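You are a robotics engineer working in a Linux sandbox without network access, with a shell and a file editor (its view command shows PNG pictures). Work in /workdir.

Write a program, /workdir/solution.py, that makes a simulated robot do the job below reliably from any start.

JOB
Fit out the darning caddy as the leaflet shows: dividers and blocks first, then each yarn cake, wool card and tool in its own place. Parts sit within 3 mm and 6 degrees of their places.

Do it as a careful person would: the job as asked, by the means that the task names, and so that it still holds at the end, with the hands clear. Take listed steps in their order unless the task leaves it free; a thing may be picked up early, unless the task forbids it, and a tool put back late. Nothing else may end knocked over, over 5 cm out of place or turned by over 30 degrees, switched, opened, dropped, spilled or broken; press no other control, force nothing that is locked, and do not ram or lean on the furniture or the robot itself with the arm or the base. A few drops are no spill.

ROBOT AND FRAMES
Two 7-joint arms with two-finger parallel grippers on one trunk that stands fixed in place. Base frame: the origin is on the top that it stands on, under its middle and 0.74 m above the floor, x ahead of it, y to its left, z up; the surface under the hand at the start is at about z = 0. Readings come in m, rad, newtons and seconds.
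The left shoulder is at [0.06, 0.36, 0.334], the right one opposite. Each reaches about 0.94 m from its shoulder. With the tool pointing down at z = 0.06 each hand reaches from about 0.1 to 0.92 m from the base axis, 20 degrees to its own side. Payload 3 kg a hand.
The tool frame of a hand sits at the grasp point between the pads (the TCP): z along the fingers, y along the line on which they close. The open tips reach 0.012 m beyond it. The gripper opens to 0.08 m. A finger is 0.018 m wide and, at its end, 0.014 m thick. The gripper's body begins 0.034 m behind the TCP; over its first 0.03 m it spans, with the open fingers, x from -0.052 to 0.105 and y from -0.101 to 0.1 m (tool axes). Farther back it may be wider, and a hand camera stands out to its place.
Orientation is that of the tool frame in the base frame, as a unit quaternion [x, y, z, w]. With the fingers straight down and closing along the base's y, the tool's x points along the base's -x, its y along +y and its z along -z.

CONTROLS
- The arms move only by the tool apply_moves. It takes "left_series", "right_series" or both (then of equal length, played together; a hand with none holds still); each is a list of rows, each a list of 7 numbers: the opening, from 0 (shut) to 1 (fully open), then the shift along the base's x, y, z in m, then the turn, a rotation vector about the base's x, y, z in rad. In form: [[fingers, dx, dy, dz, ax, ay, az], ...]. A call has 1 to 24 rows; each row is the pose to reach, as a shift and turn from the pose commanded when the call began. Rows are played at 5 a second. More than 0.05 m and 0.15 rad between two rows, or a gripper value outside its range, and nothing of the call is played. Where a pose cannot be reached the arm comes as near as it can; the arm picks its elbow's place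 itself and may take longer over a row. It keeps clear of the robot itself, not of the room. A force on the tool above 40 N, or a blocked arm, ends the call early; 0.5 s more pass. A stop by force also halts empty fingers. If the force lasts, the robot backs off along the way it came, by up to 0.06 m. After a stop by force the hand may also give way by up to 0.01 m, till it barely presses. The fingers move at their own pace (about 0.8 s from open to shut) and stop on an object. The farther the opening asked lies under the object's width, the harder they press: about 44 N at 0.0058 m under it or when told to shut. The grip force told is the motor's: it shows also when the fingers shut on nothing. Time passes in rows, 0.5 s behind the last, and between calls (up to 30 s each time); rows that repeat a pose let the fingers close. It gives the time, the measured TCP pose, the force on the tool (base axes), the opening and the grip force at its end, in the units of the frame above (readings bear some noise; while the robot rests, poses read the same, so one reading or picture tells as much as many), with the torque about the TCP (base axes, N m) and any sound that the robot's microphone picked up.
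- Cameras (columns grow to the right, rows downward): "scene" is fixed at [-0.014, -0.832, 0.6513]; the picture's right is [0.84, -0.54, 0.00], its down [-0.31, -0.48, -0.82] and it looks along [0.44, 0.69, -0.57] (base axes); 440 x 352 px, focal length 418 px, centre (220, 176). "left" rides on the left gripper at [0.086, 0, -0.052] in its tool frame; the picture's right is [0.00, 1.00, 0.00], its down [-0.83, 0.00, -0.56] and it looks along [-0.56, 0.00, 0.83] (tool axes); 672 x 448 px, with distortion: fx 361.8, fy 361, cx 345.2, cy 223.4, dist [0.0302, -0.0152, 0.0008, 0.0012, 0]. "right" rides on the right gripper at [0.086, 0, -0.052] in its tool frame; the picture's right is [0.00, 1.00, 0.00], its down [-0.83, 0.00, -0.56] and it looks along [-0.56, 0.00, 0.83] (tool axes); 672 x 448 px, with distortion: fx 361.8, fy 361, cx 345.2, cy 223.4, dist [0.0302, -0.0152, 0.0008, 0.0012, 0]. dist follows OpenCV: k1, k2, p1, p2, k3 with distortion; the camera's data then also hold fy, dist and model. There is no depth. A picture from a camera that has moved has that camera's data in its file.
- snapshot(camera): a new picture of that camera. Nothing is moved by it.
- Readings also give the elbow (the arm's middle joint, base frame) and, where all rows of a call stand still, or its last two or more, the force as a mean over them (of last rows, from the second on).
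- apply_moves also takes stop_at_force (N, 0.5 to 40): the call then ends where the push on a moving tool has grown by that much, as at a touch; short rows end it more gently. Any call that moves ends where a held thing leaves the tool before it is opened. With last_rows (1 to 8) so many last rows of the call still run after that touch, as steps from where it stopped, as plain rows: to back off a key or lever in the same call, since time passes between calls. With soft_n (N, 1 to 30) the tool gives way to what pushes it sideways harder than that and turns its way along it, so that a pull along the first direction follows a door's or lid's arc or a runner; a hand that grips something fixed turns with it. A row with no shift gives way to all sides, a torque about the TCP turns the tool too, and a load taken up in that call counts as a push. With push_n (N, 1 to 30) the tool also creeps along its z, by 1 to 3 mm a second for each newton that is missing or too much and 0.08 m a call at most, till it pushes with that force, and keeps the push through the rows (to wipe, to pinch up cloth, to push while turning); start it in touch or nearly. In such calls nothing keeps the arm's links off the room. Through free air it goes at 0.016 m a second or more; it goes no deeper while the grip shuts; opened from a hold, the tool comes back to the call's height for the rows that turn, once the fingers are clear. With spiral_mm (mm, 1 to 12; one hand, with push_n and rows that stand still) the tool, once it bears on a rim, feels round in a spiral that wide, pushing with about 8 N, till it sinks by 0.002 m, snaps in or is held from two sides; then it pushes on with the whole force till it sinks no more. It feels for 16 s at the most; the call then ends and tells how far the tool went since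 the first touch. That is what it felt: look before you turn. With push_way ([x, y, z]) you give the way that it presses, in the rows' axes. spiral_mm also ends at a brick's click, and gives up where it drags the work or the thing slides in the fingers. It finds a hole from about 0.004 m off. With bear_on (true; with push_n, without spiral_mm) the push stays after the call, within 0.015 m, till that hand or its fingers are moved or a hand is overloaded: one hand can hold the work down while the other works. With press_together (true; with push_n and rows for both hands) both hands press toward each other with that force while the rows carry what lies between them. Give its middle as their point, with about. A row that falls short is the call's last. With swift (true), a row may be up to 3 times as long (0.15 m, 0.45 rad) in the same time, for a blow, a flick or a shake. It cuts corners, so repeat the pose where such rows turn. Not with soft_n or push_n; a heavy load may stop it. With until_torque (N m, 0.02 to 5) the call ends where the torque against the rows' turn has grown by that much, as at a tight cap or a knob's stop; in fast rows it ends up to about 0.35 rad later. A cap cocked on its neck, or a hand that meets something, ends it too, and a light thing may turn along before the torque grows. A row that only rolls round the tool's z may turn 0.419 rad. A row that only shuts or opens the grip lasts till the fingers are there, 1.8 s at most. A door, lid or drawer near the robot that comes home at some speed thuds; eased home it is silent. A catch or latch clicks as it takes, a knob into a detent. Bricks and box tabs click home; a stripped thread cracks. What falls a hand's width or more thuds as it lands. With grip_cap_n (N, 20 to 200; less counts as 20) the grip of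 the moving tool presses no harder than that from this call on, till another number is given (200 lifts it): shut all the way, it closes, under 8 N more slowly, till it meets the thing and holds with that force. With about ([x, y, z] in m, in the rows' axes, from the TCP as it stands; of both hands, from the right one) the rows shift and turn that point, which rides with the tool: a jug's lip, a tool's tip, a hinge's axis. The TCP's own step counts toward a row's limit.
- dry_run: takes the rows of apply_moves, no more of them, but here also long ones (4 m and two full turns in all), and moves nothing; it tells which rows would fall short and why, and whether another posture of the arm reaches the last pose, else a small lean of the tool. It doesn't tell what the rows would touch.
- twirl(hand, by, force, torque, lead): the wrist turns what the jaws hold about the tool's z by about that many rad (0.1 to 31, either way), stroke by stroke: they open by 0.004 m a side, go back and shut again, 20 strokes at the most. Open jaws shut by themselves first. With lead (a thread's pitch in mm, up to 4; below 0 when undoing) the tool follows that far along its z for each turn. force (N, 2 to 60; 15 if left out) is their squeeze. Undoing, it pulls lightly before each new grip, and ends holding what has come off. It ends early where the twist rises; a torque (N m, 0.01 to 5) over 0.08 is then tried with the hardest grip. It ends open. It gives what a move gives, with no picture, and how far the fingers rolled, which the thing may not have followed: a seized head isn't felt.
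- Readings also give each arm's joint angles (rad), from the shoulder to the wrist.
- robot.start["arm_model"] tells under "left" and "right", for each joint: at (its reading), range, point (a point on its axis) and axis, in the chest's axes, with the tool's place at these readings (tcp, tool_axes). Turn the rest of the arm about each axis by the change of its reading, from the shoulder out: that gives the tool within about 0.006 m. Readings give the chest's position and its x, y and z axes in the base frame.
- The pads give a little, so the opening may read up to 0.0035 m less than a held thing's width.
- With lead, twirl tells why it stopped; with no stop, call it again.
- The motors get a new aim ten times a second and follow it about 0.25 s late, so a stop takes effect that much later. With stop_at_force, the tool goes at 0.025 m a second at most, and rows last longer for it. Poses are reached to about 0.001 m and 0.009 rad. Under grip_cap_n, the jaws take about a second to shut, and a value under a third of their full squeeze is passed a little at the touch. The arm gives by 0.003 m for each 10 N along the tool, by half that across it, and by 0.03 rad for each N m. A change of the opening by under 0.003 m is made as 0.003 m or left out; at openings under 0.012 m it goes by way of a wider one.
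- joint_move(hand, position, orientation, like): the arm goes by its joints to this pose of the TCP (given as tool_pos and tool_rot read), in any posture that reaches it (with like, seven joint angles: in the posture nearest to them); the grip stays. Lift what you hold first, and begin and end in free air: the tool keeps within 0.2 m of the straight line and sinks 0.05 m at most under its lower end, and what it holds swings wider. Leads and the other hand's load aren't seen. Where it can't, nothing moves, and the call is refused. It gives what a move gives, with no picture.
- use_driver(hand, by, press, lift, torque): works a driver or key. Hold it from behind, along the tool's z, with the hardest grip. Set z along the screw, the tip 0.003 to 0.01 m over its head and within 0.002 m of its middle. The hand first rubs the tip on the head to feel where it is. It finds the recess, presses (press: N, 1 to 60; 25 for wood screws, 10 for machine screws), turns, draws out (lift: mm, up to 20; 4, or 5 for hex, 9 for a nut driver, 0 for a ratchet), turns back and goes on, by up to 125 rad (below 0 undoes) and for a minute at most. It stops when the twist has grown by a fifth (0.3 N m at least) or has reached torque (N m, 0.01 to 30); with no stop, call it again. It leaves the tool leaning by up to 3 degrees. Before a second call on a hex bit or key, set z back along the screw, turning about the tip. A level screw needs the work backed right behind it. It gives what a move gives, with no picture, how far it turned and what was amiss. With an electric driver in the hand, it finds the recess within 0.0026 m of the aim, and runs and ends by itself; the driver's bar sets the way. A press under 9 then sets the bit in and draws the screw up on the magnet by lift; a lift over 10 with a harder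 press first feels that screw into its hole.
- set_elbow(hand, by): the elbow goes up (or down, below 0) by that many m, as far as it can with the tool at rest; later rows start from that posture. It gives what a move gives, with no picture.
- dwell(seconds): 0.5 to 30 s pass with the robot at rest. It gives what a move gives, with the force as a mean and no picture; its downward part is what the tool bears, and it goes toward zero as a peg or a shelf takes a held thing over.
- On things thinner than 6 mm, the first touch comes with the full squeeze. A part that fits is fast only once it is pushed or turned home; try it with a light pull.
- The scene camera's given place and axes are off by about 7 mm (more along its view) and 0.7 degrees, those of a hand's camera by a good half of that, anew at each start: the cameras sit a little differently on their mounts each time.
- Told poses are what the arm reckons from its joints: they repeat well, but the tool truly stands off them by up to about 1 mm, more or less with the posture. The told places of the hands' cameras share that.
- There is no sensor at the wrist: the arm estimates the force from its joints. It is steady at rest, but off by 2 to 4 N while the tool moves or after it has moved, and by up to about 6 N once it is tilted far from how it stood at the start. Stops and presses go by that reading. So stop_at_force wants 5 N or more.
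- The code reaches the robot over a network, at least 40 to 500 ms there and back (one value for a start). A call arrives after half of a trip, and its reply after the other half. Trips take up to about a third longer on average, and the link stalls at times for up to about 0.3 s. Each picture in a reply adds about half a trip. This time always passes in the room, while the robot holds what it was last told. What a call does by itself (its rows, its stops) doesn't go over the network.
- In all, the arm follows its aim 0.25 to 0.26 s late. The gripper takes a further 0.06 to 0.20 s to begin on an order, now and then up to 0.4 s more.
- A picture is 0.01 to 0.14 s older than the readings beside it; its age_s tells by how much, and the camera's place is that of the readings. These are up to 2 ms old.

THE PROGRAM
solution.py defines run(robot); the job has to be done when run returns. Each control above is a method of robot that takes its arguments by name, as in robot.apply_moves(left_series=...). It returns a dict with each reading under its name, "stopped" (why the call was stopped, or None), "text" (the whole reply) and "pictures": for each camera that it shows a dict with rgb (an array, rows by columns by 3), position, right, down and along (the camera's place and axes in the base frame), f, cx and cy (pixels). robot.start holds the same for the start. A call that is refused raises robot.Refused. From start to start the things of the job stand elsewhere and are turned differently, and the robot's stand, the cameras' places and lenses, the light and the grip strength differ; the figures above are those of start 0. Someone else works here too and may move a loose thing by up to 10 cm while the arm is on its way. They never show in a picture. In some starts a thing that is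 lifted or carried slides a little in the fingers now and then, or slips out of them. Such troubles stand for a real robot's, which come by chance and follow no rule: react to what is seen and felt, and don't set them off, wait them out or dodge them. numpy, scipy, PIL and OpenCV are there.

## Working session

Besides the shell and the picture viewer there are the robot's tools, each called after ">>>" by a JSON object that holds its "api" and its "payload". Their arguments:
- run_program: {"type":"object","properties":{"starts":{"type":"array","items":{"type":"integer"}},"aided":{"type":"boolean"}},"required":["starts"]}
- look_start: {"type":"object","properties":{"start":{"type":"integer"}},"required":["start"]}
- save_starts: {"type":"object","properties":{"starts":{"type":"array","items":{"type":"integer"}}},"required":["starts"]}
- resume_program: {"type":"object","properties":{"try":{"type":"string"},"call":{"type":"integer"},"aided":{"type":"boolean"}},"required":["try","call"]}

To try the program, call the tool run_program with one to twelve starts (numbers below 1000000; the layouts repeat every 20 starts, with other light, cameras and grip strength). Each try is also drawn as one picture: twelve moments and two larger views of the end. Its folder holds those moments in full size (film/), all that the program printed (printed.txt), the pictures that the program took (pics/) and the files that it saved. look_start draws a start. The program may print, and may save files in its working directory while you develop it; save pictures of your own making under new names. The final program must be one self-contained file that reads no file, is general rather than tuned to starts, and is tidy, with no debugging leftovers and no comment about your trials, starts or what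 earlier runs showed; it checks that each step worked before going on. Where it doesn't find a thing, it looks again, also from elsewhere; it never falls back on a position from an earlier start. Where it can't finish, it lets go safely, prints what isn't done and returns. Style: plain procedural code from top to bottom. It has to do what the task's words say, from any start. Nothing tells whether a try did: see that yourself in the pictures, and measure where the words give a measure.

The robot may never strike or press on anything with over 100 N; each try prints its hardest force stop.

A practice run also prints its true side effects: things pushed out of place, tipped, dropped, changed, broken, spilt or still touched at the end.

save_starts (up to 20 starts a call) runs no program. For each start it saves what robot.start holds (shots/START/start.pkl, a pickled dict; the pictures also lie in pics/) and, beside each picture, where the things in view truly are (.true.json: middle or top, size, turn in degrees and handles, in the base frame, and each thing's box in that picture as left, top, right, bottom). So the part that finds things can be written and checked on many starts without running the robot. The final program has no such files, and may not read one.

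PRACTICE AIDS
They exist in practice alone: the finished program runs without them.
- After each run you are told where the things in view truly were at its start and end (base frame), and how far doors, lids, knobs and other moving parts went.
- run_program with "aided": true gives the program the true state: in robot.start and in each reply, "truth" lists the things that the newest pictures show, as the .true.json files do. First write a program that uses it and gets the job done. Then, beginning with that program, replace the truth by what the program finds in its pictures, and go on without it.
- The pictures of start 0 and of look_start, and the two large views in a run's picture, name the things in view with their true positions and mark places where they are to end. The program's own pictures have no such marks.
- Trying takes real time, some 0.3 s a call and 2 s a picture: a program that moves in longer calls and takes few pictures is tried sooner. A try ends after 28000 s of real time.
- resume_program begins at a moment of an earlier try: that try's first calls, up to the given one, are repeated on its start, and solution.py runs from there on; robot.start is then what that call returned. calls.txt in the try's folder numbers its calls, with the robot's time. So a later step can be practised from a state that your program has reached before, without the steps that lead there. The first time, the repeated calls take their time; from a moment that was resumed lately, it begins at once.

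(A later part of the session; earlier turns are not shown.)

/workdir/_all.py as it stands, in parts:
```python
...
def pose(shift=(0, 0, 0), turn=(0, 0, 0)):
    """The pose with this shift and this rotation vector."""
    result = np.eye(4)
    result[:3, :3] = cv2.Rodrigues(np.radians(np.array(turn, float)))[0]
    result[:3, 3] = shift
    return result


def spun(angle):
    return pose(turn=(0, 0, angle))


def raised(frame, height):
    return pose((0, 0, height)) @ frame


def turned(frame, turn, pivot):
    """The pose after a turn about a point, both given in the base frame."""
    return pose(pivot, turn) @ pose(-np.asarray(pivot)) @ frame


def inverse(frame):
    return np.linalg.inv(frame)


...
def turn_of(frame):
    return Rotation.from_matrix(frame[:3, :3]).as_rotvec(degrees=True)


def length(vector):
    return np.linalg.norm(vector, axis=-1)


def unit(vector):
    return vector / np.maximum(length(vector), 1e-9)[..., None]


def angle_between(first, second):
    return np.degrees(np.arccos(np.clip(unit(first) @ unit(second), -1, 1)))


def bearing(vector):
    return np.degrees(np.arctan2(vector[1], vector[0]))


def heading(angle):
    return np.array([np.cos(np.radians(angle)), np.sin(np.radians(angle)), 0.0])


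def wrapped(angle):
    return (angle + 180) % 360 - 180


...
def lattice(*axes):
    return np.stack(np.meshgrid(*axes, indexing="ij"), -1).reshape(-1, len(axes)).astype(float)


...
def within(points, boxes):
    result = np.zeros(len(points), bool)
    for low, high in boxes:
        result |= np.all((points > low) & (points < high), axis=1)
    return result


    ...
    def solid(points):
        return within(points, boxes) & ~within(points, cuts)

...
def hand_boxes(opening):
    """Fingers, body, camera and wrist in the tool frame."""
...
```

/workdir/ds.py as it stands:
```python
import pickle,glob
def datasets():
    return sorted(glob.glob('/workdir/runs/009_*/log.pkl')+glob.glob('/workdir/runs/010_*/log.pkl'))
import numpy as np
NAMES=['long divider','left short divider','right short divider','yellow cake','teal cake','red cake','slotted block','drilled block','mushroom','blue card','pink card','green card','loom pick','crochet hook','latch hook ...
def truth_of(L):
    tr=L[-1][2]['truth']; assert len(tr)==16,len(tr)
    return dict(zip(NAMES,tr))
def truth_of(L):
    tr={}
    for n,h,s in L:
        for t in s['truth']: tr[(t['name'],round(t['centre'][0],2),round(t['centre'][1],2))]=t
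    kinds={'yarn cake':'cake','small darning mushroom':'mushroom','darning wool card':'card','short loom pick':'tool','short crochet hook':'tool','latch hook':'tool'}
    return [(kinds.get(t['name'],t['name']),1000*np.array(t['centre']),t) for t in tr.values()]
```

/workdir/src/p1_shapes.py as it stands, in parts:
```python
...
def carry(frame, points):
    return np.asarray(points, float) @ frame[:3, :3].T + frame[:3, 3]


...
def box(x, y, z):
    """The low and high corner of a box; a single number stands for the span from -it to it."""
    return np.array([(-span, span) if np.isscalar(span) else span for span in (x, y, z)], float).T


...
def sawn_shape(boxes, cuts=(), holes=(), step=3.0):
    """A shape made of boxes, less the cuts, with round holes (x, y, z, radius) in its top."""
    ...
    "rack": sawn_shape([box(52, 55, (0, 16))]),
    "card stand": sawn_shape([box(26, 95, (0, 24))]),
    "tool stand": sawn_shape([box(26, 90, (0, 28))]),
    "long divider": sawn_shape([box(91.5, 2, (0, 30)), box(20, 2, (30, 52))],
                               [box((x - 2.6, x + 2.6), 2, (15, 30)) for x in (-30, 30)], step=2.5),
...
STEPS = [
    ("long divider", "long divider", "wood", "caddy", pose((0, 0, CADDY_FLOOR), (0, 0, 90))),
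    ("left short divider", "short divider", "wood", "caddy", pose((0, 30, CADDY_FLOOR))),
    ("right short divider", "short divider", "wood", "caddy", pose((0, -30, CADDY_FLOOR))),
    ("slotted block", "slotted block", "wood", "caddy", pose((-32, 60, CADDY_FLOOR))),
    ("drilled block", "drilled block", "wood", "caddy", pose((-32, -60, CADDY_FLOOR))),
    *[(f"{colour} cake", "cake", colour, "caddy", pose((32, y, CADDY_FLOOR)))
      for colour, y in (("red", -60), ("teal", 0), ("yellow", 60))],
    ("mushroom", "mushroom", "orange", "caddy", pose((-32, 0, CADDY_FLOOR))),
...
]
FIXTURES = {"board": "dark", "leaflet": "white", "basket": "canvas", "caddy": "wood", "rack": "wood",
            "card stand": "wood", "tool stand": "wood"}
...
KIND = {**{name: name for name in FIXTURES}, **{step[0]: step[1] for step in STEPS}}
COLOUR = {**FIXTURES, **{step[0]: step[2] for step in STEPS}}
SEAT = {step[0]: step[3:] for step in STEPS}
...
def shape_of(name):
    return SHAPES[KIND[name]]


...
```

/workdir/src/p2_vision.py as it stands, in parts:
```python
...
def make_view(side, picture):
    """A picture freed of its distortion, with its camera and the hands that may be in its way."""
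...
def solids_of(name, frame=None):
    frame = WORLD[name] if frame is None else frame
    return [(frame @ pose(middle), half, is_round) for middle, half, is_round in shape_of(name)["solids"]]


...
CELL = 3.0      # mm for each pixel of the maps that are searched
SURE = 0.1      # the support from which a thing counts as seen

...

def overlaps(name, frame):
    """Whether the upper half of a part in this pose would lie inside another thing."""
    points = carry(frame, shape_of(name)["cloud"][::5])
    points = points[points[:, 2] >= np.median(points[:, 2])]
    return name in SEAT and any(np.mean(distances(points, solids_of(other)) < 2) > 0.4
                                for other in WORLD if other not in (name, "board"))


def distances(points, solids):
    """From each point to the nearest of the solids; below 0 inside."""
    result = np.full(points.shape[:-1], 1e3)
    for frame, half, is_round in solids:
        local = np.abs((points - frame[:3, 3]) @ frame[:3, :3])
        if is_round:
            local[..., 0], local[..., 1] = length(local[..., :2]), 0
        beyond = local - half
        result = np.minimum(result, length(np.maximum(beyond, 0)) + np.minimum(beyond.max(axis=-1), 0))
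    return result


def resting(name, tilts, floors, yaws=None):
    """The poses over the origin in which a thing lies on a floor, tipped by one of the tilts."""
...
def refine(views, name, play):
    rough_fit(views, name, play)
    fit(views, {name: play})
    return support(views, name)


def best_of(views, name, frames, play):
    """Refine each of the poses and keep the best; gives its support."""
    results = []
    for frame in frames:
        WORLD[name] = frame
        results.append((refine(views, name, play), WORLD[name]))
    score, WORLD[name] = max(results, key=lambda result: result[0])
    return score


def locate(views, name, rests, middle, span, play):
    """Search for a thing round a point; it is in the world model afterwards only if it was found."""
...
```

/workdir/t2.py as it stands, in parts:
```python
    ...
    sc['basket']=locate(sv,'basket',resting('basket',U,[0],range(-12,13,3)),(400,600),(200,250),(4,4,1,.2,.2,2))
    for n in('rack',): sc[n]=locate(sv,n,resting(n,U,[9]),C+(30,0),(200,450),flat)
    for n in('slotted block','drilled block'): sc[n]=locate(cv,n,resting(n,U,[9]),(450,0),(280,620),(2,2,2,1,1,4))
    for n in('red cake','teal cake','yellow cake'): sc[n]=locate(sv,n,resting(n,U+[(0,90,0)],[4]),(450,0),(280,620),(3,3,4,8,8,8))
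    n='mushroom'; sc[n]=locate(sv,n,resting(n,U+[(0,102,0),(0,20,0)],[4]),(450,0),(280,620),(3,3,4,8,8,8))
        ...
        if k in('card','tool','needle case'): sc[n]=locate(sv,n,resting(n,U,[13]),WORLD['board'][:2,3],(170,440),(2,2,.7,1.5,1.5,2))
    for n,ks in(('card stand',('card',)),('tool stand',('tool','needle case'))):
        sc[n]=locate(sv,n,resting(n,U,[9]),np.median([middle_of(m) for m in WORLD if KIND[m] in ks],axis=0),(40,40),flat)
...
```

```bash
cd /workdir; python3 - <<'E'
s=open('src/p1_shapes.py').read()
s=s.replace('''    "card stand": sawn_shape([box(26, 95, (0, 24))]),
    "tool stand": sawn_shape([box(26, 90, (0, 28))]),
''','''    "stand": sawn_shape([box(26, 92.5, (0, 26))]),
''')
a=s.index('FIXTURES = {');b=s.index('COLOUR = {')
s=s[:a]+'''FIXTURES = [("board", "board", "dark"), ("leaflet", "leaflet", "white"), ("basket", "basket", "canvas"),
            ("caddy", "caddy", "wood"), ("rack", "rack", "wood"), ("first stand", "stand", "wood"),
            ("second stand", "stand", "wood")]
ROUND = ("cake", "mushroom", "tool", "needle case")
KIND = {entry[0]: entry[1] for entry in FIXTURES + STEPS}
'''+s[b:]
s=s.replace('COLOUR = {**FIXTURES, **{step[0]: step[2] for step in STEPS}}','COLOUR = {entry[0]: entry[2] for entry in FIXTURES + STEPS}')
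s=s.replace('(("red", -60), ("teal", 0), ("yellow", 60))','(("teal", 0), ("red", -60), ("yellow", 60))')
open('src/p1_shapes.py','w').write(s)
s=open('src/p2_vision.py').read()
a=s.index('def overlaps');b=s.index('def distances')
s=s[:a]+'''def overlaps(name, frame):
    """Whether the upper half of a thing in this pose would lie inside another thing."""
    points = carry(frame, shape_of(name)["cloud"][::5])
    points = points[points[:, 2] >= np.median(points[:, 2])]
    return name != "board" and any(np.mean(distances(points, solids_of(other)) < 0.5) > 0.2
                                   for other in WORLD if other not in (name, "board"))


'''+s[b:]
s=s.replace('''        results.append((refine(views, name, play), WORLD[name]))''','''        results.append((refine(views, name, play) * (not overlaps(name, WORLD[name])), WORLD[name]))''')
s=s.replace("SURE = 0.1 ","SURE = 0.25")
open('src/p2_vision.py','w').write(s)
s=open('t2.py').read()
s=s.replace("    for n in('rack',): sc[n]=locate(sv,n,resting(n,U,[9]),C+(30,0),(200,450),flat)\n","    for n in('first stand','second stand'): sc[n]=locate(sv,n,resting(n,U,[9]),C+(30,0),(200,450),flat)\n")
s=s.replace("    for n in('red cake'","    for n in('rack',): sc[n]=locate(sv,n,resting(n,U,[9]),C+(30,0),(200,450),flat)\n    for n in('red cake'")
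a=s.index("    for n,ks in");b=s.index("    line=")
s=s[:a]+s[b:]
open('t2.py','w').write(s)
E
python3 t2.py | cut -c1-420
```

```text
_start12 t=15 bobo 0.94  lele 0.74  baba 0.43  fist 0.89  sest 0.86  slbl 0.94/0.9  drbl 0.93/1.1  rara 0.85  reca 0.81/0.8  teca 0.88/0.5  yeca 0.81/2.2  mumu 0.79/1.9  lodi 0.94/0.5  ledi 0.91/0.4  ridi 0.89/0.3  grca 0.83/0.3  pica 0.86/0.6  blca 0.90/0.5  laho 0.56/1.5  crho 0.65/1.2  lopi 0.84/1.4  neca 0.75/0.9   ['[359.6 634.1 0.0 yaw 0.06 tilt 0.1]'] [13, 2, 2, 0]
_start14 t=15 bobo 0.92  lele 0.72  baba 0.51  fist 0.87  sest 0.79  slbl 0.94/0.8  drbl 0.94/0.9  rara 0.82  reca 0.87/0.9  teca 0.88/0.9  yeca 0.37/4.9  mumu 0.79/3.2  lodi 0.88/0.7  ledi 0.89/0.3  ridi 0.88/0.4  grca 0.85/1.5  pica 0.84/1.8  blca 0.90/1.4  laho 0.46/1.6  crho 0.45/0.7  lopi 0.00  neca 0.78/1.1   ['[322.0 634.0 0.8 yaw -0.13 tilt 0.1]'] [10, 1, 2, 23]
9_start3 t=16 bobo 0.91  lele 0.78  baba 0.33  fist 0.88  sest 0.86  slbl 0.94/0.4  drbl 0.94/0.4  rara 0.86  reca 0.79/0.5  teca 0.88/1.8  yeca 0.87/1.0  mumu 0.73/1.3  lodi 0.93/0.6  ledi 0.92/0.6  ridi 0.90/0.7  grca 0.86/0.4  pica 0.87/1.0  blca 0.91/0.8  laho 0.75/0.6  crho 0.65/0.3  lopi 0.00  neca 0.72/1.3   ['[359.0 684.4 -0.9 yaw 0.03 tilt 0.1]'] [3, 3, 2, 104]
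_start20 t=16 bobo 0.86  lele 0.74  baba 0.30  fist 0.91  sest 0.87  slbl 0.94/1.3  drbl 0.92/1.5  rara 0.85  reca 0.79/1.1  teca 0.88/2.0  yeca 0.91/1.4  mumu 0.80/2.7  lodi 0.93/0.7  ledi 0.92/0.7  ridi 0.89/0.4  grca 0.80/2.2  pica 0.87/2.6  blca 0.89/2.7  laho 0.54/1.7  crho 0.69/1.5  lopi 0.79/1.7  neca 0.73/1.8   ['[360.3 500.4 1.0 yaw -0.05 tilt 0.1]'] [3, 3, 1, 0]
_start25 t=17 bobo 0.78  lele 0.61  baba 0.48  fist 0.89  sest 0.78  slbl 0.94/1.3  drbl 0.91/1.5  rara 0.82  reca 0.83/1.1  teca 0.81/2.5  yeca 0.78/1.8  mumu 0.77/3.3  lodi 0.88/1.2  ledi 0.90/1.1  ridi 0.89/1.0  grca 0.82/1.4  pica 0.86/1.8  blca 0.89/1.1  laho 0.51/1.4  crho 0.51/0.7  lopi 0.00  neca 0.77/1.1   ['[322.8 551.8 -1.9 yaw 0.17 tilt 0.1]'] [2, 2, 3, 21]
_start26 t=17 bobo 0.85  lele 0.78  baba 0.51  fist 0.83  sest 0.77  slbl 0.95/0.8  drbl 0.94/0.8  rara 0.86  reca 0.78/1.4  teca 0.90/1.3  yeca 0.84/2.0  mumu 0.65/1.2  lodi 0.89/0.6  ledi 0.92/0.5  ridi 0.91/0.5  grca 0.83/0.9  pica 0.84/0.5  blca 0.90/0.5  laho 0.55/1.1  crho 0.58/1.2  lopi 0.79/1.2  neca 0.81/1.1   ['[322.8 584.3 -0.6 yaw 0.23 tilt 0.1]'] [2, 1, 2, 1]
_start28 t=15 bobo 0.88  lele 0.65  baba 0.46  fist 0.88  sest 0.86  slbl 0.94/0.7  drbl 0.92/0.7  rara 0.83  reca 0.88/0.7  teca 0.84/0.6  yeca 0.84/0.6  mumu 0.83/2.0  lodi 0.95/0.6  ledi 0.91/0.4  ridi 0.90/0.5  grca 0.84/1.4  pica 0.84/1.7  blca 0.90/1.7  laho 0.50/0.6  crho 0.80/0.8  lopi 0.89/1.2  neca 0.69/1.1   ['[359.4 683.8 -0.6 yaw -0.08 tilt 0.1]'] [2, 2, 2, 103]
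_start29 t=15 bobo 0.95  lele 0.74  baba 0.43  fist 0.89  sest 0.85  slbl 0.95/1.2  drbl 0.94/1.2  rara 0.85  reca 0.83/1.3  teca 0.87/2.7  yeca 0.92/1.0  mumu 0.78/0.8  lodi 0.93/0.7  ledi 0.89/0.6  ridi 0.88/0.6  grca 0.84/0.4  pica 0.81/0.8  blca 0.92/0.7  laho 0.55/0.7  crho 0.58/1.1  lopi 0.00  neca 0.75/1.1   ['[360.3 634.4 0.5 yaw 0.01 tilt 0.1]'] [2, 2, 2, 1]
_start37 t=16 bobo 0.62  lele 0.58  baba 0.18  fist 0.88  sest 0.78  slbl 0.95/0.6  drbl 0.92/0.7  rara 0.79  reca 0.84/0.8  teca 0.80/3.6  yeca 0.83/1.1  mumu 0.68/1.2  lodi 0.84/0.7  ledi 0.88/0.7  ridi 0.87/0.7  grca 0.87/1.0  pica 0.73/0.8  blca 0.90/0.8  laho 0.10  crho 0.50/1.0  lopi 0.00  neca 0.76/0.8   [] [2, 4, 1, 0]
_start41 t=16 bobo 0.91  lele 0.72  baba 0.41  fist 0.87  sest 0.71  slbl 0.92/0.9  drbl 0.91/0.8  rara 0.83  reca 0.83/1.8  teca 0.81/2.5  yeca 0.91/1.2  mumu 0.77/1.2  lodi 0.84/0.5  ledi 0.91/0.4  ridi 0.90/0.5  grca 0.83/0.9  pica 0.85/1.0  blca 0.89/1.2  laho 0.56/1.4  crho 0.59/1.0  lopi 0.00  neca 0.80/1.4   ['[322.7 584.1 0.4 yaw -0.12 tilt 0.2]'] [1, 0, 2, 0]
```

```bash
cd /workdir; cat > src/p3_motion.py <<'E'


# ---------------------------------------------------------------- driving the arms

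SHOULDERS = {"left": np.array([60.0, 360, 334]), "right": np.array([60.0, -360, 334])}
OUTWARD = {"left": 1, "right": -1}
OTHER = {"left": "right", "right": "left"}
FULL_OPENING = 80.0
DOWN = pose(turn=(0, 180, 0))


def tool_pose(point, yaw, pitch=0):
    """Fingers down; at yaw 0 the camera is on the robot's side, and a pitch makes it look more steeply."""
    return pose(point) @ spun(yaw) @ pose(turn=(0, pitch, 0)) @ DOWN


def note(reply):
    """Take over the readings of a reply; what a hand holds moves with it."""
    for side, hand in HANDS.items():
        hand["tool"] = pose(1000 * np.array(reply[f"{side}_tool_pos"]))
        hand["tool"][:3, :3] = Rotation.from_quat(reply[f"{side}_tool_rot"]).as_matrix()
        hand["opening"] = 1000 * reply[f"{side}_opening"]
        hand["force"] = np.array(reply[f"{side}_force"])
        hand["elbow"] = 1000 * np.array(reply[f"{side}_elbow"])
        if hand["holds"]:
            WORLD[hand["holds"]] = hand["tool"] @ hand["grasp"]
    return reply


def check_loads():
    for hand in HANDS.values():
        if hand["holds"] and hand["opening"] < 0.4 * hand["width"]:
            name, hand["holds"] = hand["holds"], None
            raise RuntimeError(f"the {name} slipped out of the fingers")


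def rows_for(side, poses):
    aim, fingers = HANDS[side]["aim"], HANDS[side]["fingers"] / FULL_OPENING
    return [[float(value) for value in (fingers, *(frame[:3, 3] - aim[:3, 3]) / 1000,
                                        *np.radians(turn_of(frame @ inverse(aim))))] for frame in poses]


def play(robot, side, poses, **options):
    """Lead a hand through poses; tells whether it got through without a stop."""
    hand, through = HANDS[side], True
    for first in range(0, len(poses), 22):
        batch = poses[first:first + 22]
        reply = note(robot.apply_moves(**{f"{side}_series": rows_for(side, batch)}, **options))
        through = not reply["stopped"] and "out of reach" not in reply["text"]
        hand["aim"] = batch[-1] if through else hand["tool"]
        if not through:
            break
    check_loads()
    return through


def straight(start, goal, step):
    """The poses on the straight way to a goal, so many mm apart."""
    shift, turn = goal[:3, 3] - start[:3, 3], turn_of(goal @ inverse(start))
    count = int(max(length(shift) / step, length(turn) / min(7, step))) + 1
    return [pose(share * shift) @ turned(start, share * turn, start[:3, 3])
            for share in np.arange(1, count + 1) / count]


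def glide(robot, side, goal, step, **options):
    return play(robot, side, straight(HANDS[side]["aim"], goal, step), **options)


def rest(robot, seconds=1.0):
    note(robot.dwell(seconds=seconds))
    check_loads()


def set_fingers(robot, side, opening, **options):
    HANDS[side]["fingers"] = float(np.clip(opening, 0, FULL_OPENING))
    play(robot, side, [HANDS[side]["aim"]] * 2, **options)


def shift_hand(robot, side, motion):
    """Make a small, exact move. The joints stick, so the hand hops up and comes down to its new aim."""
    aim = motion @ HANDS[side]["aim"]
    play(robot, side, [pose(share * np.array([1.5, 1.5, 5])) @ turned(aim, share * UP, aim[:3, 3])
                       for share in (1, 1, 0.6, 0.3, 0.1, 0)])
    rest(robot, 0.6)


def take_view(robot, side):
    return make_view(side, robot.snapshot(camera=side)["pictures"][side])


# ---------------------------------------------------------------- keeping clear

def polar(side, tool):
    """A tool pose as the shoulder has it: reach, direction, height, twist of the wrist, and two leans."""
    offset, upright = tool[:3, 3] - SHOULDERS[side], tool @ inverse(DOWN)
    quaternion = Rotation.from_matrix(upright[:3, :3]).as_quat()
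    yaw = 2 * np.degrees(np.arctan2(quaternion[2], quaternion[3]))
    twist = wrapped(yaw - bearing(offset) + 45 * OUTWARD[side])
    return np.array([length(offset[:2]), bearing(offset), tool[2, 3], twist, *turn_of(spun(-yaw) @ upright)[:2]])


def from_polar(side, values):
    reach, direction, height, twist, *lean = values
    point = SHOULDERS[side] * (1, 1, 0) + reach * heading(direction) + height * UP
    return pose(point) @ spun(twist + direction - 45 * OUTWARD[side]) @ pose(turn=(*lean, 0)) @ DOWN


def wrist_of(side, tool):
    flange = tool[:3, 3] - 207 * tool[:3, 2]
    back = SHOULDERS[side] - flange
    return flange + 88 * unit(back - (back @ tool[:3, 2]) * tool[:3, 2])


def strain(side, tool):
    """0 for a pose that comes easily to an arm, 1 for one at the end of its range."""
    arm = wrist_of(side, tool) - SHOULDERS[side]
    bend = angle_between(tool[:3, 2], unit(arm) - 0.6 * UP)
    return max(0, (290 - length(arm[:2])) / 90, (length(arm) - 640) / 65,
               (abs(polar(side, tool)[3]) - 110) / 45, (bend - 95) / 30)


def reachable(robot, side, poses):
    """Ask the robot whether the arm can follow these poses."""
    picks = np.unique(np.linspace(0, len(poses) - 1, 24).round().astype(int))
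    reply = robot.dry_run(**{f"{side}_series": rows_for(side, [poses[index] for index in picks])})
    return f"{side} hand would fall short" not in reply


def world_cloud(without=()):
    return np.vstack([np.zeros((0, 3))] + [carry(frame, shape_of(name)["cloud"]) for name, frame in WORLD.items()
                                           if name != "board" and name not in without])


def floor_under(points):
    if "board" not in WORLD:
        return np.full(points.shape[:-1], BOARD_TOP)
    local = carry(inverse(WORLD["board"]), points)[..., :2]
    return BOARD_TOP * np.all(np.abs(local) < SHAPES["board"]["half"][:2] + 3, axis=-1)


def hand_gap(tool, opening, cloud, most=20):
    """The least distance from a hand to the table and to a cloud of points, up to a limit."""
    boxes = np.array(hand_boxes(opening))
    corners = carry(tool, np.vstack([lattice(*corners.T) for corners in boxes]))
    cloud = cloud[within(cloud, [(corners.min(axis=0) - most, corners.max(axis=0) + most)])]
    local, gap = carry(inverse(tool), cloud), min(most, np.min(corners[:, 2] - floor_under(corners)))
    for low, high in boxes:
        near = local[within(local, [(low - gap - 1, high + gap + 1)])]
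        beyond = np.maximum(low - near, near - high)
        gap = np.min(length(np.maximum(beyond, 0)) + np.minimum(beyond.max(axis=1), 0), initial=gap)
    return gap


def part_gap(name, frame):
    """The least distance from a part in this pose to anything else."""
    points = shape_of(name)["cloud"]
    points = carry(frame, points[::1 + len(points) // 500])
    solids = [solid for other in WORLD if other != name for solid in solids_of(other)
              if length(solid[0][:2, 3] - frame[:2, 3]) < length(solid[1]) + 130]
    return min(distances(points, solids).min(), points[:, 2].min())


def arm_balls(side, tool, elbow=None):
    """Centres of balls, 45 mm in radius, that cover a hand and its forearm."""
    wrist = wrist_of(side, tool)
    elbow = (wrist + SHOULDERS[side]) / 2 + 220 * UP if elbow is None else elbow
    hand = [(0, y, z) for y in (-70, -25, 25, 70) for z in (-75, -15 - abs(y) / 2)]
    hand += [(70, 0, -60), *[(x, y, z) for x in (-20, 20) for y in (-20, 20) for z in (-130, -185, -240)]]
    forearm = np.linspace(wrist, elbow, 8)[:, None] + 22 * lattice((-1, 1), (-1, 1), (0,))
    return np.vstack([carry(tool, hand), forearm.reshape(-1, 3)])


def arms_gap(side, tool):
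    other = HANDS[OTHER[side]]
    return length(arm_balls(side, tool)[:, None] - arm_balls(OTHER[side], other["tool"], other["elbow"])).min() - 90


def route(side, start, goal, lowest=0):
    """The lowest way that keeps hand and load clear of things: up, round the shoulder, and down."""
    hand = HANDS[side]
    cloud = world_cloud([hand["holds"]])
    first, last = polar(side, start), polar(side, goal)
    change = np.abs(last - first)
    count = int(max(length(np.array([change[0], change[2], np.radians(change[1]) * max(first[0], last[0])])) / 35,
                    (change[1] + change[3] + length(change[4:])) / 7)) + 1
    opening = max(hand["opening"], hand["fingers"])

    def clear(tool):
        return hand_gap(tool, opening, cloud) > 14 and not (
            hand["holds"] and part_gap(hand["holds"], tool @ hand["grasp"]) < 12)

    values, height = np.linspace(first, last, count + 1), max(lowest, min(first[2], last[2]))
    for index in range(count + 1):
        while height < 480 and not clear(raised(from_polar(side, values[index]), max(0, height - values[index, 2]))):
            height += 8
    values[:, 2] = np.maximum(values[:, 2], height)
    across = [from_polar(side, row) for row in values]
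    return [*straight(start, across[0], 25), *across, *straight(across[-1], goal, 25)]


def parking(side):
    return tool_pose((340, 640 * OUTWARD[side], 350), 20 * OUTWARD[side])


def travel(robot, side, goal, lowest=0):
    """Bring a hand to a pose in free air; the other hand gives way first if it has to."""
    if "leaflet" not in WORLD:
        lowest = max(lowest, 320)
    way = route(side, HANDS[side]["aim"], goal, lowest)
    if min(arms_gap(side, tool) for tool in way) < min(25, arms_gap(side, way[0]) - 3):
        other = OTHER[side]
        retreat = route(other, HANDS[other]["aim"], parking(other), lowest)
        if HANDS[other]["holds"] or not play(robot, other, retreat):
            raise RuntimeError(f"the {other} hand is in the way")
    if not play(robot, side, way):
        raise RuntimeError(f"the {side} hand was stopped on its way")


def viewpoints(side, point, distance, pitches):
    """Tool poses from which a hand's camera has a point in the free part of its picture."""
    for yaw, pitch in itertools.product(range(0, 360, 15), pitches):
        tool = tool_pose((0, 0, 0), yaw, pitch)
        camera = tool @ HANDS[side]["mount"]
        yield pose(point - carry(camera, (0, -0.08 * distance, distance))) @ tool


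def look_from(robot, side, tool):
    travel(robot, side, tool)
    rest(robot)
    return take_view(robot, side)
E
```

```text
(no output)
```

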